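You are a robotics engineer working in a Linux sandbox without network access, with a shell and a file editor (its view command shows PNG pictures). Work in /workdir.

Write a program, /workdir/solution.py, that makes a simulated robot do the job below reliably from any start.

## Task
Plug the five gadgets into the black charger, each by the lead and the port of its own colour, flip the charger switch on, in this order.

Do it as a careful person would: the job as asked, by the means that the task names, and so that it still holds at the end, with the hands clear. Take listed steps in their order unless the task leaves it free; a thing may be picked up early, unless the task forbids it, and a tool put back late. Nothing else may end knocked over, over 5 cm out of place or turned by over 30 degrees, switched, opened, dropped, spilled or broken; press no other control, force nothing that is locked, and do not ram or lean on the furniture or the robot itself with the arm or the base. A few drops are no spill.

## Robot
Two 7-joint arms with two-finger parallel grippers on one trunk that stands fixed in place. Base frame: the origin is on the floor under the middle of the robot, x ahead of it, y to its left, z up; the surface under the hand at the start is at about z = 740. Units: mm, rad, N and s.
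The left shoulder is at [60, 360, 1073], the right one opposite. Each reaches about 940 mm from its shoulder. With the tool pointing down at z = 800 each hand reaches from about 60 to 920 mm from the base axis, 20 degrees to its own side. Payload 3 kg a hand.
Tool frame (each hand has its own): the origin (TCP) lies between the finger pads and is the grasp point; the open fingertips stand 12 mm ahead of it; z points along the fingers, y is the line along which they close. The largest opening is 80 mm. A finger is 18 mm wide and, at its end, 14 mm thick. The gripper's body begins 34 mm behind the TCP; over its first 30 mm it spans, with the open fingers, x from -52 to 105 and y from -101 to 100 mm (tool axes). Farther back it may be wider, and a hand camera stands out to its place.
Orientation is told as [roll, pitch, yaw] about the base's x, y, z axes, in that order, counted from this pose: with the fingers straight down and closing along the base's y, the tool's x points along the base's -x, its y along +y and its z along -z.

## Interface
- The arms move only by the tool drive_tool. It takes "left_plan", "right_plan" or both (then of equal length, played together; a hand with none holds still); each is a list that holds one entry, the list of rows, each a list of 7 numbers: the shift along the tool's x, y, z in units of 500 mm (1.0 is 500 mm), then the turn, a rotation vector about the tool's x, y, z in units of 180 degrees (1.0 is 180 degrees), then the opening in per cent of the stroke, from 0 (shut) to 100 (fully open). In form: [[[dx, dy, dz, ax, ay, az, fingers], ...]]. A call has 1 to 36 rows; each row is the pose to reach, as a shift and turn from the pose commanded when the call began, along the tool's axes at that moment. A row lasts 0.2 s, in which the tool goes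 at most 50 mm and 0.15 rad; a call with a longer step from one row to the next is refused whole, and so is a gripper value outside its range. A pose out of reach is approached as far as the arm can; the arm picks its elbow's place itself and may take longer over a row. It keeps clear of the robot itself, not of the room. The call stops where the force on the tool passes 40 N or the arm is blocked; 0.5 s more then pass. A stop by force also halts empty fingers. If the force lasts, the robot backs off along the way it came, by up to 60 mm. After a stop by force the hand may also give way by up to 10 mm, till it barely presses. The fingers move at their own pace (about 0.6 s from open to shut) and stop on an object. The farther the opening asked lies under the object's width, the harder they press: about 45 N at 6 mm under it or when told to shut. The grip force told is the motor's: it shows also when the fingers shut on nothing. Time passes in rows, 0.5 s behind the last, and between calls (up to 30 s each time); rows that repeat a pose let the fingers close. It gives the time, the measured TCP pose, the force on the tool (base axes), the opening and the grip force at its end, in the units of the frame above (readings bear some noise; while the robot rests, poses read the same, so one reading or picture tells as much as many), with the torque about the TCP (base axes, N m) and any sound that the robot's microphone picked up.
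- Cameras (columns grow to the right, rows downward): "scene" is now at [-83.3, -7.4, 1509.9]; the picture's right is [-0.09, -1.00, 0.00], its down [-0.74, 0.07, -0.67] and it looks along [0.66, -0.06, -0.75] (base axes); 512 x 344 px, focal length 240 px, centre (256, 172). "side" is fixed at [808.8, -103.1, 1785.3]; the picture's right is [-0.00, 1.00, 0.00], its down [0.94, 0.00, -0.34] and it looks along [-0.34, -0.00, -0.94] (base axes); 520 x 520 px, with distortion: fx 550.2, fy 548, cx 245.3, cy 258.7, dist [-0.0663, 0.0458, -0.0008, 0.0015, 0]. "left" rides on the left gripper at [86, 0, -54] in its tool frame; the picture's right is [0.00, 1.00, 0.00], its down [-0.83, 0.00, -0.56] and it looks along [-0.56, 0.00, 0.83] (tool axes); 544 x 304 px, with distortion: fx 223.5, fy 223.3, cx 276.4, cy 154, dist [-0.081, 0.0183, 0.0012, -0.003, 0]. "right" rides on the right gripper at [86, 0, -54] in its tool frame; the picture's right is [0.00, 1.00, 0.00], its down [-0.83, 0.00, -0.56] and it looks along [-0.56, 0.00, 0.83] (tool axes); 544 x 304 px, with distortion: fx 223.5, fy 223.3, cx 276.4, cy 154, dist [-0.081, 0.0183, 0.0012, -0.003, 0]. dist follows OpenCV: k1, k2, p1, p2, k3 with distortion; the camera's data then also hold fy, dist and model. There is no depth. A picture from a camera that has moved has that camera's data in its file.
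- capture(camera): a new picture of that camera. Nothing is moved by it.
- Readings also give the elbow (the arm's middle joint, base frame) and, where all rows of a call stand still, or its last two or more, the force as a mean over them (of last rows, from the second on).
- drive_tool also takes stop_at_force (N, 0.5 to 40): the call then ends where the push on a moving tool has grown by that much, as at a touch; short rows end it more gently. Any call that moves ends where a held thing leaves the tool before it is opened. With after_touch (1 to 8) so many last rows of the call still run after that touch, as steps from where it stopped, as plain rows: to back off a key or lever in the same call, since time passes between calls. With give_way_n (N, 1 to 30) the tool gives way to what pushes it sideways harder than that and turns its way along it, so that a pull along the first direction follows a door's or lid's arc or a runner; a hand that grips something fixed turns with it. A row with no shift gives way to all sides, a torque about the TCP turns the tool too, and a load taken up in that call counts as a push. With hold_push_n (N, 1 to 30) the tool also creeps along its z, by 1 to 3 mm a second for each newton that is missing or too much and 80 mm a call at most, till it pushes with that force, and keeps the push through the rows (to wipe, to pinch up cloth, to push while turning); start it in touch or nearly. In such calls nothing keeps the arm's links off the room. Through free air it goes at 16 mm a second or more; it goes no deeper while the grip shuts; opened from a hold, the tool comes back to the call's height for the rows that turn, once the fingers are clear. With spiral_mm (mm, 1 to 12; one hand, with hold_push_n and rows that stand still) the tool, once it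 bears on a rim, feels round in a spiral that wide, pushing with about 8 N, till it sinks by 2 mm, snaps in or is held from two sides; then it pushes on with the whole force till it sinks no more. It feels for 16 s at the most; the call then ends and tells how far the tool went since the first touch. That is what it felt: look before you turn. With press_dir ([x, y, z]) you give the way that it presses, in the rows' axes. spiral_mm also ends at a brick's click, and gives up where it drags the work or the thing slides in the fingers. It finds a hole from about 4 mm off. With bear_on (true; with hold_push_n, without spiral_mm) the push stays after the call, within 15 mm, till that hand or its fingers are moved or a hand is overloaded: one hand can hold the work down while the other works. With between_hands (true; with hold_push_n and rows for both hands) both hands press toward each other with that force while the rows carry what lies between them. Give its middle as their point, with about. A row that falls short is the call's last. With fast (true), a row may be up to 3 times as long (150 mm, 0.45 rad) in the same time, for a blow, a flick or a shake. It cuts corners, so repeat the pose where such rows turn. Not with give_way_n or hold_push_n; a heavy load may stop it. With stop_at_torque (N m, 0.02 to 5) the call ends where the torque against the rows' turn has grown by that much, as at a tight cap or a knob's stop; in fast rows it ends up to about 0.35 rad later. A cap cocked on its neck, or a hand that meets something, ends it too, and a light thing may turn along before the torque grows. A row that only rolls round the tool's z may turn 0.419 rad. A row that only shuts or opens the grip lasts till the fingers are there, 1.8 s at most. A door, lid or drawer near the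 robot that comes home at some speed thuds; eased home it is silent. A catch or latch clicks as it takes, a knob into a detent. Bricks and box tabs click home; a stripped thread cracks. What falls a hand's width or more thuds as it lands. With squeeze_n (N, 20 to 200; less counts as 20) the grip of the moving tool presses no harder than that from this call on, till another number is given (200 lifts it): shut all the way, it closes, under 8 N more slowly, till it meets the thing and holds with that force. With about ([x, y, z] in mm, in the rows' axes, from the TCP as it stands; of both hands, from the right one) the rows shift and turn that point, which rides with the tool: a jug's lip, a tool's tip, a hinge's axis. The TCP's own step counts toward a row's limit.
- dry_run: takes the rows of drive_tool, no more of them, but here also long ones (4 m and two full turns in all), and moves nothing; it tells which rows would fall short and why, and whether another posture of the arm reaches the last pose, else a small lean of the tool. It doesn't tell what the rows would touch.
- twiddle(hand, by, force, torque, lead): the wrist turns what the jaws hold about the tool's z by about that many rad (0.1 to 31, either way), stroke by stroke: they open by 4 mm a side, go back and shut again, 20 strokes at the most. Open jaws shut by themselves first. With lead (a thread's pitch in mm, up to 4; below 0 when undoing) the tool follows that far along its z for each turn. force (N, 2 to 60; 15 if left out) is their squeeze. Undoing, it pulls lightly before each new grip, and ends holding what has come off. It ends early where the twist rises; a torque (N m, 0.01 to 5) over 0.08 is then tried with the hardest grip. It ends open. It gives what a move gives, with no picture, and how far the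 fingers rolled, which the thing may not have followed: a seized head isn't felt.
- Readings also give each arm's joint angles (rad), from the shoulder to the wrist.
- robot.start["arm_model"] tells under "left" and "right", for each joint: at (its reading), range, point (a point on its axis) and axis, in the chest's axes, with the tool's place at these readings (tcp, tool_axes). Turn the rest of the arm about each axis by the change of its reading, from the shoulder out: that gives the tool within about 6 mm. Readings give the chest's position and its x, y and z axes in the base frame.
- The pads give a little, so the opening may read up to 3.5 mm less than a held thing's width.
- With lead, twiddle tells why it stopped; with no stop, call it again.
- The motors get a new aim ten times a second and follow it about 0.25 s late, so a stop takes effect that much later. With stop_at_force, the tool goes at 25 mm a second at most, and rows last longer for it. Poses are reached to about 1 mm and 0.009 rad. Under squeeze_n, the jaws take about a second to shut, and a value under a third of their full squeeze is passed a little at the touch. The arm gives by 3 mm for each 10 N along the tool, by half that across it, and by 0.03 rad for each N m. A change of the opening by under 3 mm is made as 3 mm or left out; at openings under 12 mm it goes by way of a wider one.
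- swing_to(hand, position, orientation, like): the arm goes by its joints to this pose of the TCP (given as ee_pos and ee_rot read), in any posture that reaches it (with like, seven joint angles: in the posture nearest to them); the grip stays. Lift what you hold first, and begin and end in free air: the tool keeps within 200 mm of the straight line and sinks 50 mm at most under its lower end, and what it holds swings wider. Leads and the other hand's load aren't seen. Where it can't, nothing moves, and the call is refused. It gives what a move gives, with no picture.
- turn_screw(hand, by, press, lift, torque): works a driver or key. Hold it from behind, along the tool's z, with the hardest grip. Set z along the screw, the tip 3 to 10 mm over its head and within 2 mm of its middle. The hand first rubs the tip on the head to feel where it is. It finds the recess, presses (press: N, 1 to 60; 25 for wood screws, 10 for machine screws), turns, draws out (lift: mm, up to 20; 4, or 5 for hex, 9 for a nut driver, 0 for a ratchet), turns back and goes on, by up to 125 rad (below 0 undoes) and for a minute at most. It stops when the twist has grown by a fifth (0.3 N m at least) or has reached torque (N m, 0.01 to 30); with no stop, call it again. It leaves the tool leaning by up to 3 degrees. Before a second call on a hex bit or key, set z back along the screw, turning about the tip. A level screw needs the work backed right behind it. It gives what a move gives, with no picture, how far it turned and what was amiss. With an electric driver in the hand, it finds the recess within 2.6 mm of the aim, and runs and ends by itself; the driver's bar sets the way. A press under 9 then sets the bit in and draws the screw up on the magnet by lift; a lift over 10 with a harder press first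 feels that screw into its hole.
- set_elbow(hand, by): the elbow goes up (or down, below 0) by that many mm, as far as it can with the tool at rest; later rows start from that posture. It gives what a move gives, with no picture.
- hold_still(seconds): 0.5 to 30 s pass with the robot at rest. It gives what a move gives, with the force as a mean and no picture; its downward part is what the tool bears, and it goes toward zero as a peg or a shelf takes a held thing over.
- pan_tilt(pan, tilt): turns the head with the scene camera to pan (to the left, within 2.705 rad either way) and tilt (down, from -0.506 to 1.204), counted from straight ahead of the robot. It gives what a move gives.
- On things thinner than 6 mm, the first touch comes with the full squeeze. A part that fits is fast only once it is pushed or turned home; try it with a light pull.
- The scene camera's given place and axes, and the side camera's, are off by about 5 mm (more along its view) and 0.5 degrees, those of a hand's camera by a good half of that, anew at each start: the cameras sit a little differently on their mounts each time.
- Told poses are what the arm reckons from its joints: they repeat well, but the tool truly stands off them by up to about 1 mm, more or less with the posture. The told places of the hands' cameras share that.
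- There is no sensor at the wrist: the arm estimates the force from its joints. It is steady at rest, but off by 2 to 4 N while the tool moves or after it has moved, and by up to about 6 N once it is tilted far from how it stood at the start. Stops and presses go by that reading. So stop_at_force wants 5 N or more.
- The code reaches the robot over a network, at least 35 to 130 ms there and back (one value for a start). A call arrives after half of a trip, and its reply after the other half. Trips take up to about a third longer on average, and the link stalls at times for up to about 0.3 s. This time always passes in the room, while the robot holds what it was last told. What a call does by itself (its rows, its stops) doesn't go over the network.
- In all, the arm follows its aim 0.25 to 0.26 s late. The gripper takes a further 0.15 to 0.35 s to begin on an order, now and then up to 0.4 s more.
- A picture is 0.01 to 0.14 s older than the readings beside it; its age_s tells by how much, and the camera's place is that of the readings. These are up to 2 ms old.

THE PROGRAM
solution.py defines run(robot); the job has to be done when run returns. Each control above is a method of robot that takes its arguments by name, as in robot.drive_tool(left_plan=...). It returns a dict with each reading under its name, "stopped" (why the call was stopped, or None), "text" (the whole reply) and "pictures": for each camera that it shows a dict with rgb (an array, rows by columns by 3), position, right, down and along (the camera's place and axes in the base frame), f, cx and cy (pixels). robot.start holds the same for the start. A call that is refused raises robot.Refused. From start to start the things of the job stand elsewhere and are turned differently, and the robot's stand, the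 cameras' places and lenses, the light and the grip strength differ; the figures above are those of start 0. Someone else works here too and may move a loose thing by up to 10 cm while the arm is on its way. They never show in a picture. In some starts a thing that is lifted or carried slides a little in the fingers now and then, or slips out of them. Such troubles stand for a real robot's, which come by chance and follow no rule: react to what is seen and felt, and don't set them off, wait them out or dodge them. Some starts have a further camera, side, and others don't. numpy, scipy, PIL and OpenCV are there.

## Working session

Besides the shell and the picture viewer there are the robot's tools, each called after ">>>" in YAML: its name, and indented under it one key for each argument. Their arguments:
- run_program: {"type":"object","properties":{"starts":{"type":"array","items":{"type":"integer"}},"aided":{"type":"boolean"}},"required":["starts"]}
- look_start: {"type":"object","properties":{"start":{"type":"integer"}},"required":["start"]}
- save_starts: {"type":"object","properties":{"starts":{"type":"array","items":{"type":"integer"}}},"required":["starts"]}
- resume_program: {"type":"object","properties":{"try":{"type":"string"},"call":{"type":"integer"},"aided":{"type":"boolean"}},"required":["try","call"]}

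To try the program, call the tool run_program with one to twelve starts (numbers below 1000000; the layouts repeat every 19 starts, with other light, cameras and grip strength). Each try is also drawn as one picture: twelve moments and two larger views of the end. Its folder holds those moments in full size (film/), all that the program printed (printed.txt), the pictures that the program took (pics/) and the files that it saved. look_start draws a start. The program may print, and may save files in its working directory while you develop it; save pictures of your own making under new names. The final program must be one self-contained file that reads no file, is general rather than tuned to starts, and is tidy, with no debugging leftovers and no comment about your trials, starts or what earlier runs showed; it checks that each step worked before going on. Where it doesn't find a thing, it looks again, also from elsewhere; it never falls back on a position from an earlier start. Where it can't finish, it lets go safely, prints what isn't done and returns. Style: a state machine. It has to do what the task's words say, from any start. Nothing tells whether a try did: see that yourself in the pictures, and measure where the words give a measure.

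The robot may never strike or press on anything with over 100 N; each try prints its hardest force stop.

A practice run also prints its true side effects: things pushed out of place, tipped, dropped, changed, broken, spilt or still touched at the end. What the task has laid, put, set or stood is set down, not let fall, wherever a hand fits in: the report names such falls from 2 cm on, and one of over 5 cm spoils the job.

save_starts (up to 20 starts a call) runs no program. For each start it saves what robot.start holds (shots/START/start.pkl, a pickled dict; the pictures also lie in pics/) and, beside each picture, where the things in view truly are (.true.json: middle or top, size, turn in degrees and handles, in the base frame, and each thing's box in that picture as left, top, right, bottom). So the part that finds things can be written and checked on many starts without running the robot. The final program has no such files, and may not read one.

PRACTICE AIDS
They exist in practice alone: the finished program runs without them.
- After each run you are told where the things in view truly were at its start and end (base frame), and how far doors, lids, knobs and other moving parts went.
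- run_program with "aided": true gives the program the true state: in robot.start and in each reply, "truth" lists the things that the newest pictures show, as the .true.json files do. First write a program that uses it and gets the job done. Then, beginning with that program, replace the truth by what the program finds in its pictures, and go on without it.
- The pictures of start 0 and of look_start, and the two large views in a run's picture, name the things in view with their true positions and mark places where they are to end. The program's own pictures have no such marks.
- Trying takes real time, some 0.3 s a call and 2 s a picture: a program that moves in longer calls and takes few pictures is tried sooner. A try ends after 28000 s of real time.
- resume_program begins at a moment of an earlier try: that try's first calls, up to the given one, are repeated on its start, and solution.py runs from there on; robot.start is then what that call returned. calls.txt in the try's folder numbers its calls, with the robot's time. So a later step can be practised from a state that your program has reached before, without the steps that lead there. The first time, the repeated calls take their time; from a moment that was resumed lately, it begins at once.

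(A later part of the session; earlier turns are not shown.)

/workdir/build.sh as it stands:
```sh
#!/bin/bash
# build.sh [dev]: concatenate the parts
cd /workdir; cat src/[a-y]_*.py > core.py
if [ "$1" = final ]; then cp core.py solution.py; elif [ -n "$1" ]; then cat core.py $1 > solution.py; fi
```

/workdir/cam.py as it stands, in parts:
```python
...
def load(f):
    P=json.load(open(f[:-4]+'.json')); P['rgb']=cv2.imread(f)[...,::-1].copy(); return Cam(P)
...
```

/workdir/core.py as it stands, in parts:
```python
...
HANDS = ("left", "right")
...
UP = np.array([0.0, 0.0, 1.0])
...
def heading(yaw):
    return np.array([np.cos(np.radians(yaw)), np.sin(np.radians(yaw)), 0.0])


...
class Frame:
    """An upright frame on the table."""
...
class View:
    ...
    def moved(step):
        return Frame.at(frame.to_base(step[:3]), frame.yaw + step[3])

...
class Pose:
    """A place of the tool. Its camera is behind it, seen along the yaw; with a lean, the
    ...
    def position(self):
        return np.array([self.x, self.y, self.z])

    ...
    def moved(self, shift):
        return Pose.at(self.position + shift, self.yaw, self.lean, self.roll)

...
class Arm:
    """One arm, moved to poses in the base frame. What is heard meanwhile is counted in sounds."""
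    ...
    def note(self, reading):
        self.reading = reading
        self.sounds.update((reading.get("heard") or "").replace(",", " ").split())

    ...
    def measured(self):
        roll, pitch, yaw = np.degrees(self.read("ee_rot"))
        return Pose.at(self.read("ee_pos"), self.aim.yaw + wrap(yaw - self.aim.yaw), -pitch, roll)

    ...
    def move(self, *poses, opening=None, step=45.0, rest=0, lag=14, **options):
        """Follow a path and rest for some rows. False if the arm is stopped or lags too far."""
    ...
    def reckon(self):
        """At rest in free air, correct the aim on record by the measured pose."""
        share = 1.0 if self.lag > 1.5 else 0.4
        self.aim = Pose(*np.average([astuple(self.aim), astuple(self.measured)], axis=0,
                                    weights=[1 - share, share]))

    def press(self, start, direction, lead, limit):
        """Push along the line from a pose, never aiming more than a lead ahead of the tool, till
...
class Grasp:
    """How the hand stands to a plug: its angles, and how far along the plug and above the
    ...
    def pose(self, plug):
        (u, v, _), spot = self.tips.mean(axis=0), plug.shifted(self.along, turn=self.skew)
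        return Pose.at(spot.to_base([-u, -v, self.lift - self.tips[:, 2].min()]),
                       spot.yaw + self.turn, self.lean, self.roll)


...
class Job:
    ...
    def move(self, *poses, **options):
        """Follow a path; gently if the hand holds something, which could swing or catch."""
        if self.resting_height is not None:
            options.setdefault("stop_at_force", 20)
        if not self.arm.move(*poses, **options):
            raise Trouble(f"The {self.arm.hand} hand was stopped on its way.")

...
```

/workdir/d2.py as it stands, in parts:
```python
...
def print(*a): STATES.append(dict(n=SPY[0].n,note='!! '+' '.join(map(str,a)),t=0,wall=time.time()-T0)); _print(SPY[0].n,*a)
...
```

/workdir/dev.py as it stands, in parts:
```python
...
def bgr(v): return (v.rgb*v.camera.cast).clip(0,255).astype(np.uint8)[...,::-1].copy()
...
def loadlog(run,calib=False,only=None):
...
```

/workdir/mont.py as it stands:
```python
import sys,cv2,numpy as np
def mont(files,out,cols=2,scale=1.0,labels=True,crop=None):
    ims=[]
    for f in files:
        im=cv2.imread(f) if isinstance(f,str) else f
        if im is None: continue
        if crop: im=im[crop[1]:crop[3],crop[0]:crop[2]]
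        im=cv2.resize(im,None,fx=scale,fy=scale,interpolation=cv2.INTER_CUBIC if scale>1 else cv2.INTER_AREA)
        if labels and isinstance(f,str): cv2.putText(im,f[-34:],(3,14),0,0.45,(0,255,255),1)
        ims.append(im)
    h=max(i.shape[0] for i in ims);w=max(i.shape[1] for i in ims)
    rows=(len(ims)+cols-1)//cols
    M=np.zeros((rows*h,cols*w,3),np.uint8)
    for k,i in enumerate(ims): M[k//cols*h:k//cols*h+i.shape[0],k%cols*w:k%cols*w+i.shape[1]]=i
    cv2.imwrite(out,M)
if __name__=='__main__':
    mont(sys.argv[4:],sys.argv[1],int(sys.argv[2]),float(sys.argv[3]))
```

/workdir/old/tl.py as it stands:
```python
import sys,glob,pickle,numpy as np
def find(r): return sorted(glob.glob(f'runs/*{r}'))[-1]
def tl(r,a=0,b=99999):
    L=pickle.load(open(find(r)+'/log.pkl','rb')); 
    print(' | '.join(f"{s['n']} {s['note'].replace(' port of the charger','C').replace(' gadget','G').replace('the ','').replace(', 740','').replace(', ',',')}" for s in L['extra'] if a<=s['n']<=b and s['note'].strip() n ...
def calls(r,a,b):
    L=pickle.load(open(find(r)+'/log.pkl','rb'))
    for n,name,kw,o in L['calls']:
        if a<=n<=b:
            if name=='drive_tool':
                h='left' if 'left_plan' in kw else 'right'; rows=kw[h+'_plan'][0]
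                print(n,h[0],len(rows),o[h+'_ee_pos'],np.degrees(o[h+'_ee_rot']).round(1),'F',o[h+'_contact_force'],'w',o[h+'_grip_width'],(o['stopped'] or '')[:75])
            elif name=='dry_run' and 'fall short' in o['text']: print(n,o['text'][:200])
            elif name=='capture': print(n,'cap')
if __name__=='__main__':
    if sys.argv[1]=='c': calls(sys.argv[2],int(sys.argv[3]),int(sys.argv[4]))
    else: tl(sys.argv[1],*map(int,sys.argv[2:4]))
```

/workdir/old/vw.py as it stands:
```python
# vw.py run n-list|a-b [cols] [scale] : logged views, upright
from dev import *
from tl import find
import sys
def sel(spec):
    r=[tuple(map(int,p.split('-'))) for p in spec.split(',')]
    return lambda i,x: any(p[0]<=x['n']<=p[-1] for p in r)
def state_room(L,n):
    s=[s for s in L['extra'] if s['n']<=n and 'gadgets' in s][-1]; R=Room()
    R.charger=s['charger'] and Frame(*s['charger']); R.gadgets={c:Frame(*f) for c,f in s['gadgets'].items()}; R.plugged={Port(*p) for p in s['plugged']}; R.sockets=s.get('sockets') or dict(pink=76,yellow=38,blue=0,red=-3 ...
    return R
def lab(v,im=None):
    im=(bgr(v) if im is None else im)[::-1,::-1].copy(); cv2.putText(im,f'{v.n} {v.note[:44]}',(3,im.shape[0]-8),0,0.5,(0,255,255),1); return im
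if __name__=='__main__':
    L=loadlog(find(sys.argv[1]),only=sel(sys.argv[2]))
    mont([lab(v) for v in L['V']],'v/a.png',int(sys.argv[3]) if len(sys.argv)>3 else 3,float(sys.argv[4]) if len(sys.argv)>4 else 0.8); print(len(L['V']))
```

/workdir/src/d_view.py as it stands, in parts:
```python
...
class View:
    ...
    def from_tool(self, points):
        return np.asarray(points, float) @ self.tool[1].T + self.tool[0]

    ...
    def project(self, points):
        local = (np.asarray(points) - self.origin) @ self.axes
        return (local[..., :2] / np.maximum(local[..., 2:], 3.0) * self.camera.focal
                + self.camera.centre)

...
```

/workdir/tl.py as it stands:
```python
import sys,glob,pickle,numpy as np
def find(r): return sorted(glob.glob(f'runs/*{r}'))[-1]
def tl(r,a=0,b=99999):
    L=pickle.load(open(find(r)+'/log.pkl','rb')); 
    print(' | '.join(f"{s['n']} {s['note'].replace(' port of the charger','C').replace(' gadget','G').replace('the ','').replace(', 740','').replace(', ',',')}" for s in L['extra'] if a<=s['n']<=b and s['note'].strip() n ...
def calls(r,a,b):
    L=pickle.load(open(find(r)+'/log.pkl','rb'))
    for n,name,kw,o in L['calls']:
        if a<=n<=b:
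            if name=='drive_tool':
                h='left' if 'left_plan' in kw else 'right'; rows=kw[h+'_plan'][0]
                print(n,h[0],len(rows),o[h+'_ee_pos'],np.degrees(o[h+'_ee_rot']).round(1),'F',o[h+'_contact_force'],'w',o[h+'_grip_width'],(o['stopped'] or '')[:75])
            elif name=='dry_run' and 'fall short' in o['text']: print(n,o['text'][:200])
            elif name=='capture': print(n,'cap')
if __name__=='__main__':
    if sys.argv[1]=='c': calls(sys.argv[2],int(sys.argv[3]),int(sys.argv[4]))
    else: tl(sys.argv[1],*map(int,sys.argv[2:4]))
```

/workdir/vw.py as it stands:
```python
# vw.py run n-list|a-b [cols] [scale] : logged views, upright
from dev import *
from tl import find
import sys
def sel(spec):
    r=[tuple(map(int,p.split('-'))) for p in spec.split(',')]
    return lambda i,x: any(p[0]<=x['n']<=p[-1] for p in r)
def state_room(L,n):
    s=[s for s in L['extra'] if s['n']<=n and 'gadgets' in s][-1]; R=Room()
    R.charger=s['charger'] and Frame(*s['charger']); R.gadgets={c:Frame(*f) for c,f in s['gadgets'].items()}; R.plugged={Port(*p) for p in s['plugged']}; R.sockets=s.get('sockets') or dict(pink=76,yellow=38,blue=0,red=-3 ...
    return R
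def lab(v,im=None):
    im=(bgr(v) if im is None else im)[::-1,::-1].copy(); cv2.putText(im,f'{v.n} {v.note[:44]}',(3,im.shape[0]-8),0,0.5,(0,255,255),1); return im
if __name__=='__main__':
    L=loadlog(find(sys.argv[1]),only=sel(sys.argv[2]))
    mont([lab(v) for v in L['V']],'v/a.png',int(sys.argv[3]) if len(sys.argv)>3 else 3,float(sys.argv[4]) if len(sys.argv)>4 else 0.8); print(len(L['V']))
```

```bash
cd /workdir; python3 tl.py 034_start1109 700 1300 2500; python3 tl.py c 034_start1109 775 856 | grep -v "fall short" | cut -c1-150
```

```text
708 pick greenC [593,-11,-81] left | 719 lay greenC [591,-11,-81] [15,0,0,4,1,0] | 725 pick greenC [610,-246,-55] right | 739 insert greenC [24,0,0,-5,1,0] | 767 pick greenG [448,-61,-135] right | 779 lay greenG [449,-65,-138] [15,0,0,4,1,0] | 786 pick greenG [670,-291,-55] right | 800 insert greenG [28,0,0,-8,1,0] | 853 !! The plug doesn't go into greenG. | 853 recover  | 856 survey  | 893 pick greenG [630,-319,9] right | 905 lay greenG [630,-315,-11] [28,0,0,-8,1,0] | 911 pick greenG [685,-276,0] right | 928 insert greenG [28,0,0,-8,1,0] | 1003 !! The plug doesn't go into greenG. | 1003 recover  | 1006 survey  | 1043 pick greenG [627,-332,15] right | 1054 lay greenG [626,-329,4] [15,0,0,4,4,0] | 1060 pick greenG [685,-276,30] right | 1071 insert greenG [28,0,0,-8,1,0] | 1135 !! The plug doesn't go into greenG. | 1135 recover  | 1138 survey  | 1175 pick greenG [627,-335,14] right | 1178 !! The green plug won't lie free. | 1178 tow greenG [627,-331,1] | 1197 pick greenG [626,-324,11] right | 1210 !! The fingers didn't get green plug alone. | 1210 tow greenG [625,-323,10] | 1235 pick greenG [618,-265,43] right | 1247 insert greenG [28,0,0,-8,1,0] | 1270 switch  | 1282 confirm  | 1288 !! All is plugged in and on. wall 5570
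775 r 3 [447.6, -65.6, 768.8] [  -0.3  -14.9 -138.3] F [0.1, 1.8, 4.0] w 23.8 
776 r 14 [448.6, -65.0, 754.3] [  -0.2  -14.9 -138.3] F [0.0, 2.2, 4.2] w 23.8 stopped in row 14 (right hand): the force on the tool changed by as muc
777 r 1 [448.5, -64.9, 755.3] [  -0.2  -14.9 -138.3] F [1.1, 1.9, 1.4] w 23.8 
778 r 6 [448.4, -64.7, 755.3] [ 1.000e-01 -1.530e+01 -1.384e+02] F [0.2, 1.5, 3.0] w 11.2 
779 r 3 [448.0, -64.6, 800.1] [ 1.000e-01 -1.530e+01 -1.384e+02] F [-0.6, 2.3, 2.4] w 11.2 
781 r 22 [554.6, -161.7, 795.0] [ -0.2 -14.8  55.7] F [-1.8, 1.0, 0.7] w 11.2 
782 r 16 [625.2, -225.7, 790.6] [  0.  -15.1 -54.9] F [0.3, 0.8, 2.9] w 11.2 
783 r 6 [670.3, -290.9, 767.0] [  0.  -15.1 -54.9] F [-2.3, 0.8, 2.0] w 11.2 
784 r 3 [671.3, -291.9, 757.4] [  0.1 -15.1 -54.9] F [-1.3, 1.5, 7.0] w 11.2 
785 r 6 [671.2, -292.1, 757.4] [  0.  -15.1 -54.9] F [-1.6, 2.4, 2.8] w 24.1 
786 r 4 [664.2, -282.1, 798.4] [ -0.1 -15.1 -54.9] F [0.3, 1.8, 2.1] w 24.1 
788 r 22 [646.2, -259.2, 817.0] [ 0.   1.8 96.3] F [-1.1, 1.1, 2.4] w 24.1 
789 r 6 [644.7, -254.3, 819.9] [  0.2   5.  125. ] F [-0.1, 2.2, 2.2] w 24.1 
790 cap
794 r 22 [652.3, -280.2, 806.8] [  0.2 -26.7  -7.4] F [-1.6, 2.1, 2.7] w 24.1 
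795 r 3 [653.2, -281.6, 805.8] [  0.3 -28.1 -13.3] F [1.7, 2.9, 3.1] w 24.1 
796 r 3 [653.0, -281.3, 769.3] [  0.  -28.2 -13.5] F [0.5, 1.6, 3.0] w 24.1 
797 r 14 [653.1, -281.1, 755.7] [  0.1 -28.3 -13.5] F [-1.9, 2.0, 11.5] w 24.1 
798 r 1 [653.2, -281.0, 756.7] [  0.  -28.1 -13.4] F [-0.1, 0.1, 2.3] w 24.1 
799 r 6 [653.2, -281.0, 756.8] [  0.  -28.2 -13.4] F [-0.1, 0.0, 2.5] w 11.2 
800 r 3 [653.2, -280.7, 801.3] [  0.  -28.2 -13.4] F [-0.5, 2.3, 0.7] w 11.2 
802 r 7 [705.0, -320.5, 870.3] [ -0.1 -28.   -0.3] F [1.1, 0.7, 1.4] w 11.2 
803 cap
805 r 6 [728.0, -319.0, 806.1] [ -0.1 -28.   -0.2] F [1.7, 1.7, 1.7] w 11.2 
806 cap
807 r 4 [734.5, -319.2, 778.0] [ -0.1 -28.    0.3] F [0.1, -0.8, 3.1] w 11.2 
808 r 3 [738.2, -319.1, 778.6] [ -0.1 -28.    0.3] F [-4.3, 1.1, 4.5] w 11.2 
809 r 3 [738.2, -319.1, 778.7] [ -0.1 -27.9   0.4] F [-11.8, 1.6, 6.6] w 11.2 
810 r 3 [739.8, -319.9, 779.3] [ -0.1 -27.9   0.4] F [-18.1, 2.2, 8.3] w 11.2 
811 r 2 [739.8, -319.8, 779.3] [ -0.1 -27.8   0.3] F [-21.8, 1.3, 8.2] w 11.2 
812 r 3 [739.9, -319.8, 779.4] [ -0.1 -27.6   0.3] F [-31.8, 2.0, 10.2] w 11.2 
813 r 2 [740.0, -319.8, 779.4] [ -0.1 -27.5   0.3] F [-34.5, 2.4, 10.2] w 11.2 
814 r 5 [740.0, -319.7, 779.1] [ -0.1 -28.1   0.3] F [-3.8, 0.7, 6.0] w 11.2 
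815 r 2 [734.8, -320.0, 780.1] [ -0.1 -28.    0.3] F [1.0, 1.2, 2.2] w 11.2 
816 r 3 [738.6, -319.8, 779.7] [ -0.1 -27.7   0.3] F [-4.7, 1.0, -0.1] w 11.2 
817 r 3 [739.3, -319.6, 780.0] [ -0.2 -27.6   0.2] F [-11.4, 1.5, 2.2] w 11.2 
818 r 2 [739.3, -319.6, 780.0] [ -0.2 -27.6   0.2] F [-11.4, 1.4, 2.1] w 11.2 
819 r 3 [739.8, -319.6, 779.6] [ -0.1 -27.4   0.3] F [-20.7, 1.6, 2.9] w 11.2 
820 r 2 [739.8, -319.6, 779.6] [ -0.1 -27.4   0.3] F [-21.7, 1.7, 3.1] w 11.2 
821 r 3 [739.9, -319.6, 779.6] [ -0.1 -27.3   0.3] F [-28.7, 2.3, 4.0] w 11.2 
822 r 2 [740.0, -319.6, 779.7] [ -0.1 -27.2   0.3] F [-35.4, 2.7, 5.2] w 11.2 
823 r 5 [739.9, -319.6, 779.4] [ -0.1 -27.7   0.3] F [-5.1, 2.1, 0.1] w 11.2 
824 r 2 [734.7, -318.9, 775.3] [ -0.1 -27.9   0.3] F [1.4, 1.3, 2.4] w 11.2 
825 r 3 [737.2, -319.2, 775.5] [ -0.1 -27.8  -0.2] F [-10.0, 2.1, 4.4] w 11.2 
826 r 2 [737.3, -319.2, 775.6] [ -0.1 -27.8  -0.2] F [-10.8, 2.0, 3.9] w 11.2 
827 r 3 [737.3, -319.3, 775.7] [ -0.1 -27.6  -0.1] F [-20.9, 2.9, 5.4] w 11.2 
828 r 3 [737.3, -319.2, 775.8] [ -0.1 -27.4  -0.2] F [-27.7, 2.1, 6.3] w 11.2 
829 r 2 [737.4, -319.2, 775.9] [ -0.1 -27.3  -0.2] F [-34.2, 2.5, 7.4] w 11.2 
830 r 5 [737.2, -319.2, 775.5] [ -0.1 -27.9  -0.2] F [-2.7, 2.3, 3.4] w 11.2 
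831 r 2 [734.6, -317.4, 778.1] [ -0.1 -28.   -0.3] F [1.0, 0.9, 2.8] w 11.2 
832 r 3 [738.5, -317.8, 778.6] [ -0.1 -28.   -0.4] F [-4.0, 0.4, 3.4] w 11.2 
833 r 3 [739.5, -318.6, 778.7] [  0.2 -28.2  -0.5] F [-9.2, -0.8, 5.3] w 11.2 
834 r 2 [739.6, -318.6, 778.7] [  0.2 -28.1  -0.4] F [-12.7, -0.5, 5.7] w 11.2 
835 r 3 [739.8, -318.7, 778.6] [  0.2 -28.1  -0.4] F [-20.4, 0.2, 7.0] w 11.2 
836 r 3 [739.9, -318.6, 778.7] [  0.2 -27.8  -0.4] F [-30.6, -0.3, 8.6] w 11.2 
837 r 2 [741.1, -318.9, 778.4] [  0.2 -27.8  -0.4] F [-32.5, -1.3, 7.2] w 11.2 
838 r 2 [741.2, -318.9, 778.4] [  0.2 -27.8  -0.3] F [-37.1, -0.5, 8.8] w 11.2 
839 r 5 [741.1, -318.8, 778.1] [  0.2 -28.2  -0.4] F [-2.5, -1.1, 1.1] w 11.2 
840 r 2 [734.9, -321.7, 777.6] [  0.4 -28.2  -0.1] F [3.4, 3.4, 1.7] w 11.2 
841 r 3 [738.8, -321.9, 777.8] [ -0.2 -28.    0. ] F [-3.6, 0.5, 1.2] w 11.2 
842 r 3 [740.0, -320.5, 777.7] [ -0.2 -27.8   0.2] F [-9.2, 3.9, 3.7] w 11.2 
843 r 2 [740.4, -320.0, 777.8] [ -0.1 -27.8   0.3] F [-12.7, 4.5, 4.3] w 11.2 
844 r 2 [740.4, -320.0, 777.8] [ -0.1 -27.8   0.3] F [-12.7, 4.4, 4.2] w 11.2 
845 r 3 [740.4, -320.0, 777.8] [ -0.1 -27.7   0.3] F [-20.4, 4.4, 5.2] w 11.2 
846 r 3 [740.8, -320.1, 777.8] [ -0.1 -27.5   0.3] F [-29.7, 5.6, 6.3] w 11.2 
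847 r 2 [740.8, -320.1, 777.8] [ -0.1 -27.5   0.3] F [-29.9, 5.6, 6.5] w 11.2 
848 r 2 [741.6, -320.4, 777.7] [ -0.1 -27.5   0.3] F [-33.0, 4.8, 6.5] w 11.2 
849 r 2 [741.6, -320.5, 777.7] [ -0.1 -27.5   0.3] F [-34.6, 4.7, 7.8] w 11.2 
850 r 5 [741.6, -320.5, 777.4] [ -0.1 -28.    0.3] F [-4.6, 3.9, 2.7] w 11.2 
851 r 7 [679.5, -319.6, 797.3] [ -0.2 -28.    0. ] F [0.5, 1.5, 2.3] w 11.2 
853 r 6 [614.5, -320.5, 800.9] [ -0.1 -28.1   0.4] F [1.0, 2.6, 2.9] w 11.2 
854 r 12 [615.1, -320.5, 756.8] [ -0.1 -28.    0.4] F [-0.1, 1.6, 3.7] w 11.2 
855 r 6 [615.1, -320.5, 756.6] [ -0.1 -28.    0.4] F [-0.3, 1.7, 3.4] w 24.1 
856 r 3 [593.7, -321.2, 796.0] [ -0.2 -28.    0.4] F [1.9, 0.9, 2.1] w 24.1 
```

```bash
cd /workdir; python3 tl.py c 034_start1109 934 965 | grep -v "fall short" | cut -c1-130; echo; python3 tl.py c 034_start1109 1240 1266 | grep -v "fall short" | cut -c1-130; python3 - <<'E'
import pickle,numpy as np
L=pickle.load(open('runs/034_start1109/log.pkl','rb'))
for n,name,kw,o in L['calls']:
    if name=='drive_tool' and o['stopped'] and 'as much as' not in o['stopped']: print(n,o['stopped'][:200],o['right_contact_force'],o['right_ee_pos'],o.get('heard'))
E
```

```text
934 cap
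935 r 4 [725.4, -322.2, 778.0] [  0. -28.   0.] F [1.0, 2.0, 1.8] w 11.2 
936 r 3 [730.3, -322.0, 778.8] [  0.  -28.1   0. ] F [-2.7, 1.6, 3.9] w 11.2 
937 r 3 [733.5, -321.0, 778.8] [  0.  -28.1   0. ] F [-3.7, 1.4, 3.4] w 11.2 
938 r 3 [736.0, -321.0, 778.6] [  0.  -28.1   0. ] F [-5.3, 1.3, 3.6] w 11.2 
939 r 3 [737.8, -321.2, 778.7] [  0. -28.   0.] F [-8.6, 2.4, 3.9] w 11.2 
940 r 2 [738.0, -321.5, 778.8] [ -0.1 -27.8   0.1] F [-15.0, 2.1, 5.1] w 11.2 
941 r 3 [738.3, -321.4, 778.8] [ -0.1 -27.7   0. ] F [-20.3, 1.0, 6.4] w 11.2 
942 r 3 [738.9, -321.3, 778.5] [ -0.1 -27.7   0. ] F [-27.4, 1.7, 7.6] w 11.2 
943 r 2 [738.9, -321.3, 778.5] [ -0.1 -27.6   0. ] F [-30.3, 1.7, 8.3] w 11.2 
944 r 2 [738.9, -321.4, 778.5] [ -0.1 -27.6   0.1] F [-33.2, 2.0, 8.9] w 11.2 
945 r 5 [738.8, -321.4, 778.3] [ -0.1 -28.    0. ] F [-5.3, 2.5, 2.7] w 11.2 
946 r 3 [726.4, -321.3, 780.7] [  0.  -28.1   0. ] F [0.8, 0.8, 1.1] w 11.2 
947 r 3 [731.4, -321.8, 780.6] [  0.  -28.1   0. ] F [-0.8, 2.2, 3.5] w 11.2 
948 r 3 [734.7, -321.9, 780.0] [  0.  -27.9   0. ] F [-2.4, 2.1, 1.1] w 11.2 
949 r 3 [737.7, -321.9, 780.0] [  0.  -27.9   0. ] F [-2.7, 1.6, 1.9] w 11.2 
950 r 3 [738.1, -321.9, 780.0] [  0.  -27.7   0.1] F [-10.2, 2.2, 1.8] w 11.2 
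951 r 2 [738.1, -321.9, 780.1] [  0.  -27.6   0.1] F [-13.3, 2.3, 2.4] w 11.2 
952 r 3 [738.3, -321.6, 780.3] [ -0.1 -27.5   0. ] F [-19.7, 1.4, 3.6] w 11.2 
953 r 3 [738.8, -321.8, 780.1] [ -0.1 -27.3   0. ] F [-26.2, 2.6, 5.5] w 11.2 
954 r 2 [739.6, -321.7, 780.4] [ -0.1 -27.4   0. ] F [-26.9, 2.7, 5.9] w 11.2 
955 r 2 [739.6, -321.7, 780.4] [ -0.1 -27.4   0. ] F [-29.4, 2.6, 7.6] w 11.2 
956 r 2 [739.8, -321.7, 780.3] [ -0.1 -27.4   0.1] F [-32.0, 2.7, 8.6] w 11.2 
957 r 2 [739.7, -321.7, 780.2] [ -0.1 -27.5   0.1] F [-5.8, 1.9, 2.0] w 11.2 stopped in row 2 (right hand): the force on the tool 
958 r 8 [740.0, -321.7, 780.7] [ -0.2 -26.9   0.1] F [-7.4, 0.5, 3.7] w 11.2 stopped in row 8 (right hand): the force on the tool 
959 r 9 [740.1, -321.8, 780.5] [  0.  -27.    0.1] F [-8.9, -0.1, 4.3] w 11.2 stopped in row 7 (right hand): the force on the tool
960 r 10 [740.2, -321.9, 780.5] [ -0.2 -26.9   0.1] F [-9.5, 1.3, 5.2] w 11.2 stopped in row 8 (right hand): the force on the tool
961 r 11 [740.2, -321.9, 780.5] [ -0.4 -26.9   0.2] F [-8.0, 0.2, 3.4] w 11.2 stopped in row 8 (right hand): the force on the tool
962 r 3 [740.1, -322.0, 780.1] [  0.  -27.6   0. ] F [-8.1, 1.1, 3.2] w 11.2 
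963 r 3 [727.2, -321.5, 775.0] [  0.  -27.7   0. ] F [0.5, 0.5, 2.4] w 11.2 
964 r 3 [731.5, -321.8, 775.5] [  0.  -27.7   0. ] F [-0.2, 1.0, 2.2] w 11.2 
965 r 3 [735.5, -322.5, 774.8] [  0.  -28.2   0. ] F [-0.5, 0.1, 2.9] w 11.2 

1242 r 8 [608.7, -274.6, 805.8] [  0.2 -27.9  43.3] F [-0.2, 1.4, 2.7] w 24.1 
1243 r 3 [608.9, -274.8, 769.3] [  0.2 -27.9  43.3] F [-2.0, 1.0, 1.8] w 24.1 
1244 r 14 [609.1, -275.0, 754.4] [  0.  -27.9  43.4] F [-1.4, 1.1, 7.9] w 24.1 
1245 r 1 [609.0, -274.9, 754.5] [  0.1 -27.9  43.3] F [-0.6, 1.9, 3.4] w 24.1 
1246 r 6 [609.0, -274.9, 754.8] [  0.1 -27.9  43.3] F [-1.7, 0.7, 2.2] w 11.2 
1247 r 3 [608.9, -275.3, 800.1] [  0.2 -27.9  43.3] F [-1.8, 1.2, 1.0] w 11.2 
1249 r 9 [705.6, -327.6, 870.1] [ -0.2 -28.2   1.8] F [-2.3, 2.0, 2.0] w 11.2 
1250 cap
1252 r 6 [725.9, -323.3, 805.7] [ -0.1 -27.7   0.3] F [1.2, 0.1, 2.6] w 11.2 
1253 cap
1254 r 4 [732.9, -323.8, 777.4] [ -0.2 -28.2  -0.1] F [-0.8, 1.9, 2.3] w 11.2 
1255 r 3 [737.7, -323.8, 776.9] [ -0.2 -28.1  -0.1] F [-4.1, 2.0, 1.9] w 11.2 
1256 r 3 [739.5, -323.8, 777.2] [ -0.1 -28.   -0.2] F [-8.6, -0.4, 3.5] w 11.2 
1257 r 2 [740.3, -323.8, 777.1] [ -0.1 -28.   -0.2] F [-11.0, 0.2, 3.6] w 11.2 
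1258 r 2 [740.4, -323.8, 777.1] [ -0.1 -28.   -0.2] F [-12.0, 0.0, 3.7] w 11.2 
1259 r 3 [741.7, -324.0, 777.4] [  0.4 -27.6  -0.1] F [-16.9, 1.3, 5.1] w 11.2 
1260 r 2 [742.1, -324.0, 777.5] [  0.3 -27.5  -0.1] F [-19.5, 0.8, 5.0] w 11.2 
1261 r 2 [742.2, -323.9, 777.4] [  0.2 -27.6  -0.1] F [-20.7, 0.6, 4.8] w 11.2 
1262 r 3 [745.7, -323.9, 777.3] [  0.2 -27.6  -0.1] F [-19.4, -0.6, 4.5] w 11.2 
1263 r 3 [746.7, -323.4, 777.3] [  0.2 -27.5  -0.2] F [-30.4, -1.1, 5.6] w 11.2 
1264 r 2 [746.7, -323.4, 777.3] [  0.2 -27.5  -0.1] F [-33.8, -1.4, 6.1] w 11.2 
1265 r 4 [746.7, -323.5, 777.1] [  0.3 -27.8  -0.1] F [-6.7, 0.9, 1.7] w 11.2 
1266 r 6 [747.5, -323.9, 777.1] [  0.3 -27.9  -0.1] F [-2.4, 1.0, 2.3] w 24.1 
193 stopped in row 12 (left hand): the force on the tool passed its limit at 40 N (the readings are from after the stop); the commanded pose is now the measured one [-0.7, 2.2, 1.7] [589.8, -499.6, 1079.6] None
957 stopped in row 2 (right hand): the force on the tool passed its limit at 40 N (the readings are from after the stop); the commanded pose is now the measured one [-5.8, 1.9, 2.0] [739.7, -321.7, 780.2] None
958 stopped in row 8 (right hand): the force on the tool passed its limit at 42 N (the readings are from after the stop); the commanded pose is now the measured one [-7.4, 0.5, 3.7] [740.0, -321.7, 780.7] None
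959 stopped in row 7 (right hand): the force on the tool passed its limit at 44 N (the readings are from after the stop); the commanded pose is now the measured one [-8.9, -0.1, 4.3] [740.1, -321.8, 780.5] None
960 stopped in row 8 (right hand): the force on the tool passed its limit at 44 N (the readings are from after the stop); the commanded pose is now the measured one [-9.5, 1.3, 5.2] [740.2, -321.9, 780.5] None
961 stopped in row 8 (right hand): the force on the tool passed its limit at 42 N (the readings are from after the stop); the commanded pose is now the measured one [-8.0, 0.2, 3.4] [740.2, -321.9, 780.5] None
994 stopped in row 2 (right hand): the force on the tool passed its limit at 40 N (the readings are from after the stop); the commanded pose is now the measured one [-8.2, 1.9, 5.5] [739.9, -322.6, 777.8] None
995 stopped in row 8 (right hand): the force on the tool passed its limit at 42 N (the readings are from after the stop); the commanded pose is now the measured one [-7.1, 0.5, 4.7] [739.9, -322.6, 777.7] None
996 stopped in row 8 (right hand): the force on the tool passed its limit at 43 N (the readings are from after the stop); the commanded pose is now the measured one [-7.2, -0.1, 4.5] [740.0, -322.7, 777.9] None
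997 stopped in row 8 (right hand): the force on the tool passed its limit at 44 N (the readings are from after the stop); the commanded pose is now the measured one [-9.3, -0.6, 5.3] [740.1, -322.6, 777.8] None
998 stopped in row 7 (right hand): the force on the tool passed its limit at 41 N (the readings are from after the stop); the commanded pose is now the measured one [-9.7, 0.0, 6.0] [740.1, -322.8, 777.7] None
```

```bash
cd /workdir; cat ins.py; cat t81.py
```

```text
# ins.py runs : depth/force course of each insertion
import sys,pickle,numpy as np
from tl import find
for run in sys.argv[1:]:
    L=pickle.load(open(find(run)+'/log.pkl','rb')); S=[s for s in L['extra'] if not s['note'].startswith('!!')]
    for k,s in enumerate(S):
        if not s['note'].startswith(('insert','reseat')): continue
        end=S[k+1]['n'] if k+1<len(S) else 1e9
        C=[(n,('left' if 'left_plan' in kw else 'right'),o) for n,name,kw,o in L['calls'] if s['n']<n<=end and name=='drive_tool']
        C=[('*'*('snap' in o['text']),o[h+'_ee_pos'],o[h+'_contact_force']) for n,h,o in C if o[h+'_ee_pos'][2]<790 and o[h+'_grip_width']<15]
        if len(C)<2: continue
        x0=C[0][1][0]+15
        w=s['note'].split()
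        print(run[-3:].strip('rt'),s['n'],w[2]+('C' if 'charger' in s['note'] else 'G'),' '.join(f"{p[0]-x0:.1f}/{-f[0]:.0f}{n}" for n,p,f in C[2:]), 'side',np.round(max([c[2] for c in C],key=lambda f:-f[0])[1:]))
# the lead as it lies after each hoist, sorted by how far off the bend it was pinched
from top import *
out=[]
for d in sorted(sum([glob.glob(f'runs/{r}_*') for r in sys.argv[1:]],[])):
    try: L=pickle.load(open(d+'/log.pkl','rb'))
    except Exception: continue
    S=[s for s in L['extra'] if not s['note'].startswith('!!')]; H=[]
    for a,b in zip(S,S[1:]):
        if a['note'].startswith(('shelve','fetch')) and b['note'].startswith(('sort','choose')):
            C=[(o[h+'_ee_pos'],o[h+'_ee_rot'],o[h+'_grip_width']) for n,name,kw,o in L['calls'] if a['n']<n<=b['n'] and name=='drive_tool' for h in ['left' if 'left_plan' in kw else 'right']]
            C=[c for c in C if 0.5<c[2]<6]
            if len(C)>3:
                c=a['note'].split()[1]; top=max(C,key=lambda x:x[0][2]+0.01*C.index(x)); tops=[x for x in C if x[0][2]>top[0][2]-8]
                ns=[v['n'] for v in L['views'] if v['n']>b['n']][:2]
                H.append((top[0][2]-752-50-HALF_LEAD[c]-13,c,ns,C[-1][0],np.subtract(tops[-1][0],C[-1][0]),a['n']))
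    del L
    L=loadlog(d,only=lambda i,x:any(x['n'] in h[2] for h in H))
    for off,c,ns,end,way,n in H:
        F=Frame(end[0],end[1],740,np.degrees(np.arctan2(way[1],way[0])))
        im=ortho([v for v in L['V'] if v.n in ns],F,s=3,u=(-110,330),v=(-130,130)); cv2.circle(im,(43,110),2,(0,0,0),-1)
        cv2.putText(im,f"{off:.0f} {c[0]}{d[-2:]}:{n}",(1,142),0,0.33,(0,0,0),1); out.append((off,im))
out.sort(key=lambda o:o[0]); print(len(out)); mont([o[1] for o in out],'v/a.png',22,1.0)
```

```bash
cd /workdir; timeout 200 python3 vw.py 034_start1109 790,803,806,915-934,1062-1078,1240-1253 4 0.72
```

```text
11
```

View /workdir/v/a.png

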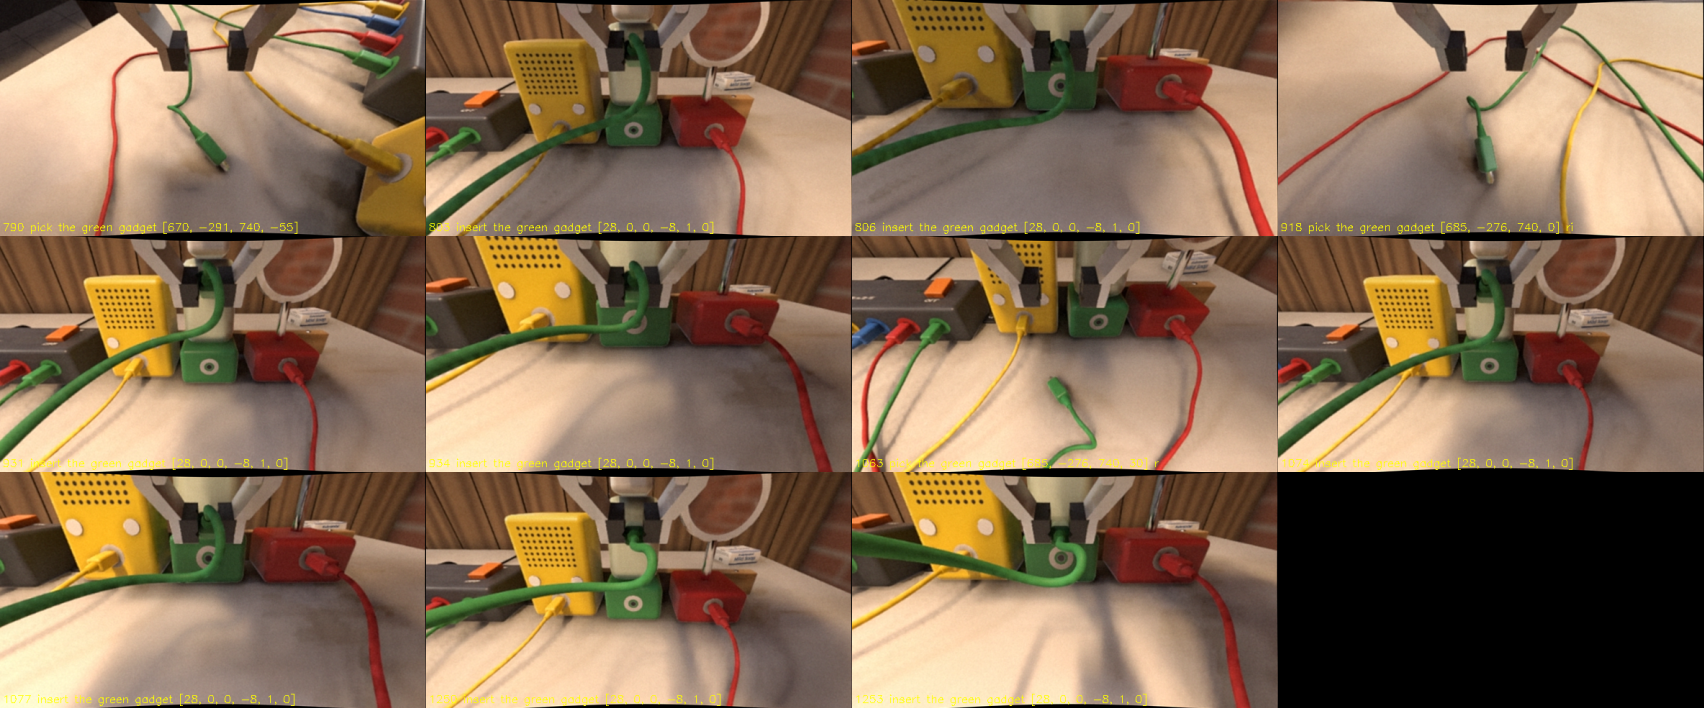

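```bash
cd /workdir; cat dev.py | head -60; cat > t90.py <<'E'
from vw import *
L=loadlog(find(sys.argv[1]),only=sel(sys.argv[2])); ims=[]
for v in L['V']:
    g=eval(v.note[v.note.index('['):v.note.index(']')+1]); G=Grasp(*g)
    P=G.pose(Frame(0,0,0,0)); s=5
    im=cv2.resize(bgr(v),None,fx=s,fy=s,interpolation=cv2.INTER_CUBIC)
    for pitch,col in ((0,(255,255,255)),(10,(0,255,255)),(20,(0,0,255)),(30,(255,0,255))):
        R=Rotation.from_euler('y',pitch,degrees=True).as_matrix(); piv=np.array([14,0,0.])
        for pts in ([(-25,-2.5,3.5),(-25,2.5,3.5),(-25,2.5,8.5),(-25,-2.5,8.5)],[(-14,-6,0),(-14,6,0)]):
            w=(np.array(pts)-piv)@R.T+piv
            px=v.project(v.from_tool((w-P.position)@P.rotation))*s+s/2
            cv2.polylines(im,[px.astype(np.int32)],True,col,1)
    c=(v.project(v.from_tool([0,0,0]))*s).astype(int)
    im=im[c[1]-60*s:c[1]+45*s,c[0]-35*s:c[0]+35*s]; ims.append(lab(v,im))
mont(ims,'v/a.png',5,1.0)
E
timeout 200 python3 t90.py 034_start1109 742,803,931,1074,1250
```

```text
import pickle,glob,numpy as np,cv2,json,time
from scipy.spatial.transform import Rotation as Rot
import core; from core import *
from mont import mont
def startcam(S,P,h):
    r,p,y=np.degrees(S[h+'_ee_rot']); return Camera(P,Pose.at(S[h+'_ee_pos'],y,-p,r))
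def pngviews(run,s,h):
    S=pickle.load(open(f'shots/{s}/start.pkl','rb')); c=startcam(S,S['pictures'][h],h); out=[]
    for f in sorted(glob.glob(f'{run}/pics/*_{h}.png')):
        J=json.load(open(f[:-4]+'.json')); J['rgb']=cv2.imread(f)[...,::-1].copy(); out.append(View(c,J,80))
    return out
def bgr(v): return (v.rgb*v.camera.cast).clip(0,255).astype(np.uint8)[...,::-1].copy()
def truth(s):
    T={}
    for f in glob.glob(f'shots/{s%19}/pics/*.true.json'):
        for t in json.load(open(f))['things']: T[t['name'],tuple(t['centre'])]=t
    return list(T.values())
def loadlog(run,calib=False,only=None):
    L=pickle.load(open((run if run.startswith('runs') else glob.glob(f'runs/{run}')[0])+'/log.pkl','rb'))
    cams={h:startcam(L['start'],L['pics'][h],h) for h in HANDS}; V=[]
    for r in L['views']:
        cams[r['hand']].mount=r['mount']
    for i,r in enumerate(L['views']):
        if only and not only(i,r): continue
        P=dict(r['pic'],rgb=cv2.imdecode(np.frombuffer(r['png'],np.uint8),1))
        v=View(cams[r['hand']],P,r['opening']); v.hand=r['hand']; v.n=r['n']; v.i=i; v.note=r['note']; V.append(v)
    if calib:
        L['ok']=[bool(calibrate([v for v in V if v.hand==h][:4])) for h in HANDS]
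    L['V']=V; return L
np.set_printoptions(precision=2,suppress=True,linewidth=170)
```

View /workdir/v/a.png

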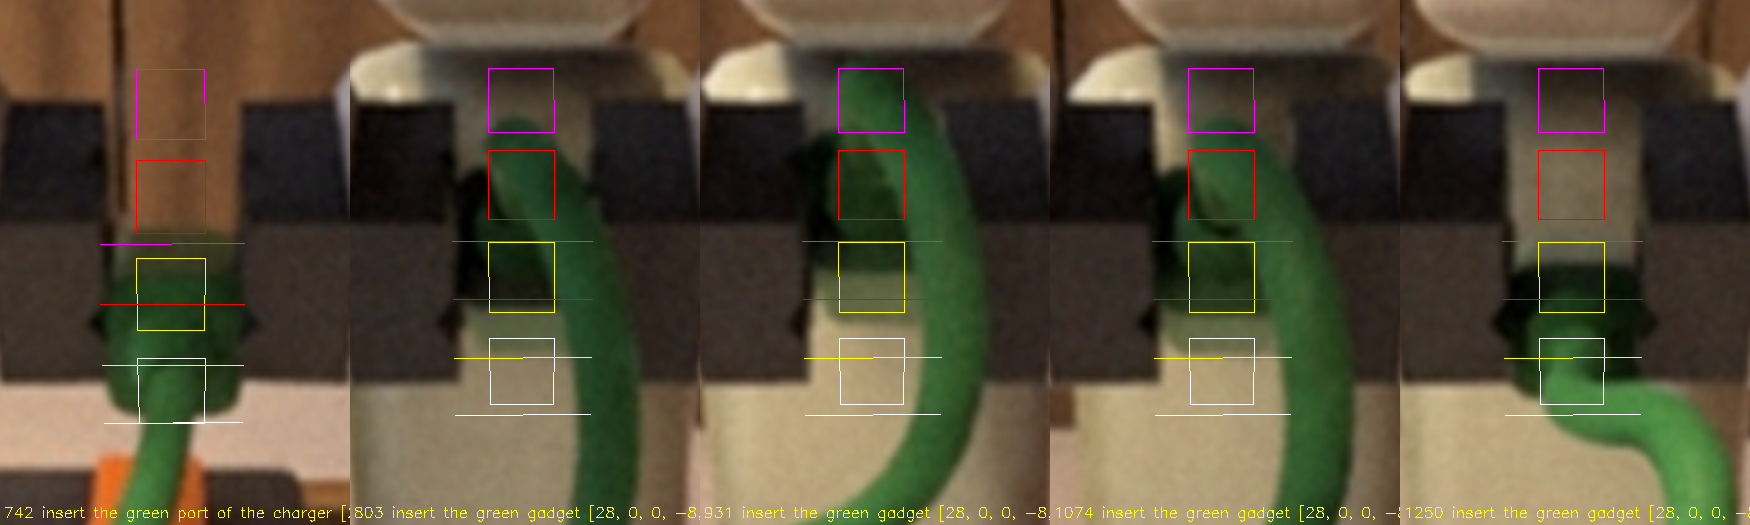

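```bash
cd /workdir; cat x3.py; cat > t91.py <<'E'
# per insertion: greatest push before the snap, number of feeds, depth at the jam
import sys,pickle,glob,numpy as np
rows=[]
for d in sorted(sum([glob.glob(f'runs/{r}_*') for r in sys.argv[1:]],[])):
    try: L=pickle.load(open(d+'/log.pkl','rb'))
    except Exception: continue
    S=[s for s in L['extra'] if not s['note'].startswith('!!')]
    for k,s in enumerate(S):
        if not s['note'].startswith('insert'): continue
        end=S[k+1]['n'] if k+1<len(S) else 1e9
        C=[(n,('left' if 'left_plan' in kw else 'right'),o) for n,name,kw,o in L['calls'] if s['n']<n<=end and name=='drive_tool']
        C=[('snap' in o['text'],o[h+'_ee_pos'],o[h+'_contact_force']) for n,h,o in C if o[h+'_ee_pos'][2]<790 and o[h+'_grip_width']<15]
        if len(C)<2: continue
        i=next((i for i,c in enumerate(C) if c[0]),None)
        feeds=1+sum(b[1][0]<a[1][0]-2.5 for a,b in zip(C[:i],C[1:i]))
        rows.append((d[-4:],s['n'],s['note'].split()[2],i is not None,feeds,max(-c[2][0] for c in C[:i]),max(-c[2][0] for c in C)))
pre=np.array([r[5] for r in rows if r[3] and r[4]==1]); print(len(rows),np.percentile(pre,[10,50,90,97,99,100]))
print([r for r in rows if not r[3] or r[4]>1])
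E
timeout 500 python3 t91.py 029 033 034; cat d2.py | head -50
```

```text
def run(robot):
    import pickle, time
    robot.start["pictures"] = {h: robot.capture(camera=h)["pictures"][h] for h in HANDS}
    arm = Arm(robot, "left", Counter()); arm.opening = 0
    robot.pan_tilt(pan=0.75, tilt=0.75)
    ims = []
    def snaps(name):
        for k in range(8):
            r = robot.capture(camera="scene"); ims.append((name, k, r["pictures"]["scene"]["rgb"])); time.sleep(0.06)
    a, b = Pose(485.1, 209, 1123), Pose(702.3, 628.9, 1122, 94)
    arm.move(Pose(505, 425, 890), Pose(497, 346, 1020), a, step=22)
    robot.hold_still(seconds=6)
    arm.move(b, step=20.5, rest=4); snaps("fast")
    robot.hold_still(seconds=5); snaps("later")
    arm.move(a, step=22, stop_at_force=20); arm.move(b, step=22, rest=4, stop_at_force=20); snaps("slow")
    pickle.dump(ims, open("ims.pkl", "wb"))
362 [ 9.1   14.4   20.24  22.364 23.944 29.7  ]
[('1068', 1453, 'green', False, 5, 27.5, 27.5), ('1092', 638, 'red', True, 2, 37.3, 37.3), ('1109', 800, 'green', False, 5, 37.1, 37.1), ('1109', 928, 'green', False, 5, 33.4, 33.4), ('1109', 1071, 'green', False, 5, 36.6, 36.6)]
#HOOK
STATES=[]
def _wrap(name):
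    f=getattr(Job,name)
    def g(self,*a):
        NOTE[0]=name+' '+' '.join(x.hand if isinstance(x,Arm) else str(x) if x is None or isinstance(x,(str,Port)) else str(len(x)) if isinstance(x,list) else str([round(k) for k in (x if isinstance(x,np.ndarray) else astuple(x))]) for x in a)
        R=self.room
        STATES.append(dict(n=self.robot.n,note=NOTE[0],t=max(x.reading['t'] for x in self.arms),wall=time.time()-T0,charger=R.charger and astuple(R.charger),gadgets={c:astuple(f) for c,f in R.gadgets.items()},plugged=[astuple(p) for p in R.plugged],sockets=dict(R.sockets)))
        if STOP(self,name): return None
        return f(self,*a)
    setattr(Job,name,g)
T0=time.time()
for _n in [n for n in 'survey recover arrange push carry identify sort shelve choose fetch tow pick lay insert inspect switch confirm reseat'.split() if hasattr(Job,n)]: _wrap(_n)
_print=print
def print(*a): STATES.append(dict(n=SPY[0].n,note='!! '+' '.join(map(str,a)),t=0,wall=time.time()-T0)); _print(SPY[0].n,*a)
SPY=[None]
def STOP(job,name): return #STOP
def run(robot):
    SPY[0]=spy=Spy(robot)
    try: Job(spy).run()
    finally: dump(spy,STATES)
```

```bash
cd /workdir; cat > x6.py <<'E'

def run(robot):
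    robot.start["pictures"] = {h: robot.capture(camera=h)["pictures"][h] for h in HANDS}
    S = Counter(); arm = Arm(robot, "right", S); arm.opening = 0
    def tell(w): print(w, arm.measured.position.round(1), round(arm.measured.lean, 1), arm.force, arm.width, dict(S), (arm.reading["stopped"] or "")[:40])
    home = Pose(749.5, -319.3, 778.0, 0, 28); f = heading(0)
    arm.move(home.moved(-15 * f), step=10, rest=1); arm.reckon(); tell("front")
    arm.move(home.moved(-10 * f), step=2)
    for lead in (3.5, 6):
        d = arm.press(home, f, lead, 7); tell(f"press {lead}")
    robot.capture(camera="right")
    for down in (2, 4, 6, 8, 10, 12):
        line = home.moved(-down * UP)
        d = arm.press(line, f, 6, 7); tell(f"down {down}")
        if S["snap"]: break
    robot.capture(camera="right")
    for lead in (8.5, 10, 11.5):
        if S["snap"]: break
        d = arm.press(line, f, lead, 7); tell(f"press {lead}")
    robot.capture(camera="right")
E
./build.sh x6.py; grep -n "^80[5-8]" runs/034_start1109/calls.txt | cut -c1-150
```

```text
805:805 1534.6 s drive_tool
806:806 1534.7 s capture
807:807 1536.6 s drive_tool
808:808 1537.8 s drive_tool
```

>>> resume_program:
  try: "034_start1109"
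  call: 806

```text
start 1109: the program ran to its end; ended at 1551 s after 20 calls; force stops 1, the hardest at 40 N; side effects: charge green lead a is still touched; picture: runs/035_start1109/film.png
truly, at the start (base frame, mm): green lead middle [472.0, 127.0, 742.0]; green plug middle [455.0, -10.0, 746.0], turned -88.0 degrees; green plug middle [497.0, -9.0, 746.0], turned -115.0 degrees; red lead middle [545.0, 119.0, 743.0]; red plug middle [548.0, -45.0, 746.0], turned -138.0 degrees; red plug middle [589.0, -38.0, 746.0], turned -88.0 degrees; yellow lead middle [603.0, 78.0, 743.0]; yellow plug middle [670.0, -37.0, 746.0], turned -144.0 degrees; yellow plug middle [702.0, -11.0, 746.0], turned -145.0 degrees; blue lead middle [556.0, -283.0, 744.0]; blue plug middle [488.0, -151.0, 746.0], turned 22.0 degrees; blue plug middle [528.0, -138.0, 746.0], turned 38.0 degrees; pink lead middle [597.0, -301.0, 743.0]; pink plug middle [596.0, -173.0, 746.0], turned 178.0 degrees; pink plug middle [638.0, -191.0, 746.0], turned -176.0 degrees; charger switch middle [807.0, -120.0, 797.0], turned to -9.0 degrees (shut -9.0, open 9.0)
truly, at the end (base frame, mm): green lead middle [642.0, -226.0, 755.0]; green plug middle [759.0, -320.0, 769.0], turned -90.0 degrees; green plug middle [750.0, -126.0, 768.0], turned 162.0 degrees; red lead middle [615.0, -253.0, 749.0]; red plug middle [756.0, -419.0, 768.0], turned -145.0 degrees; red plug middle [750.0, -88.0, 768.0], turned -143.0 degrees; yellow lead middle [638.0, -114.0, 752.0]; yellow plug middle [766.0, -228.0, 768.0], turned -138.0 degrees; yellow plug middle [750.0, -12.0, 768.0], turned 170.0 degrees; blue lead middle [622.0, 89.0, 749.0]; blue plug middle [748.0, 230.0, 768.0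], turned -139.0 degrees; blue plug middle [750.0, -50.0, 768.0], turned -169.0 degrees; pink lead middle [636.0, 72.0, 755.0]; pink plug middle [760.0, 121.0, 768.0], turned 147.0 degrees; pink plug middle [750.0, 26.0, 768.0], turned 160.0 degrees; charger switch middle [807.0, -120.0, 797.0], turned to -9.0 degrees (shut -9.0, open 9.0)
truly, parts that move: charger switch turns from -9 (shut) to 9 (open) degrees: -9 at the start, -9 to -9 on the way, -9 at the end
front [ 734.8 -319.1  777.9] 28.0 [0.1 1.3 4. ] 11.2 {} 
press 3.5 [ 738.4 -319.3  778.6] 27.8 [-11.8   1.2   5.2] 11.2 {} 
press 6 [ 739.8 -319.4  779.3] 27.8 [-21.2   2.4   6. ] 11.2 {} 
down 2 [ 739.7 -319.5  779.2] 28.0 [-22.4   2.5   9.5] 11.2 {} 
down 4 [ 739.7 -319.4  779. ] 28.3 [-23.6   2.9  13.1] 11.2 {} 
down 6 [ 741.2 -319.6  774.7] 28.2 [-22.1   1.8  11.2] 11.2 {} 
down 8 [ 745.8 -319.5  773.2] 28.2 [-24.3   2.4  11.2] 11.2 {'snap': 1}
```

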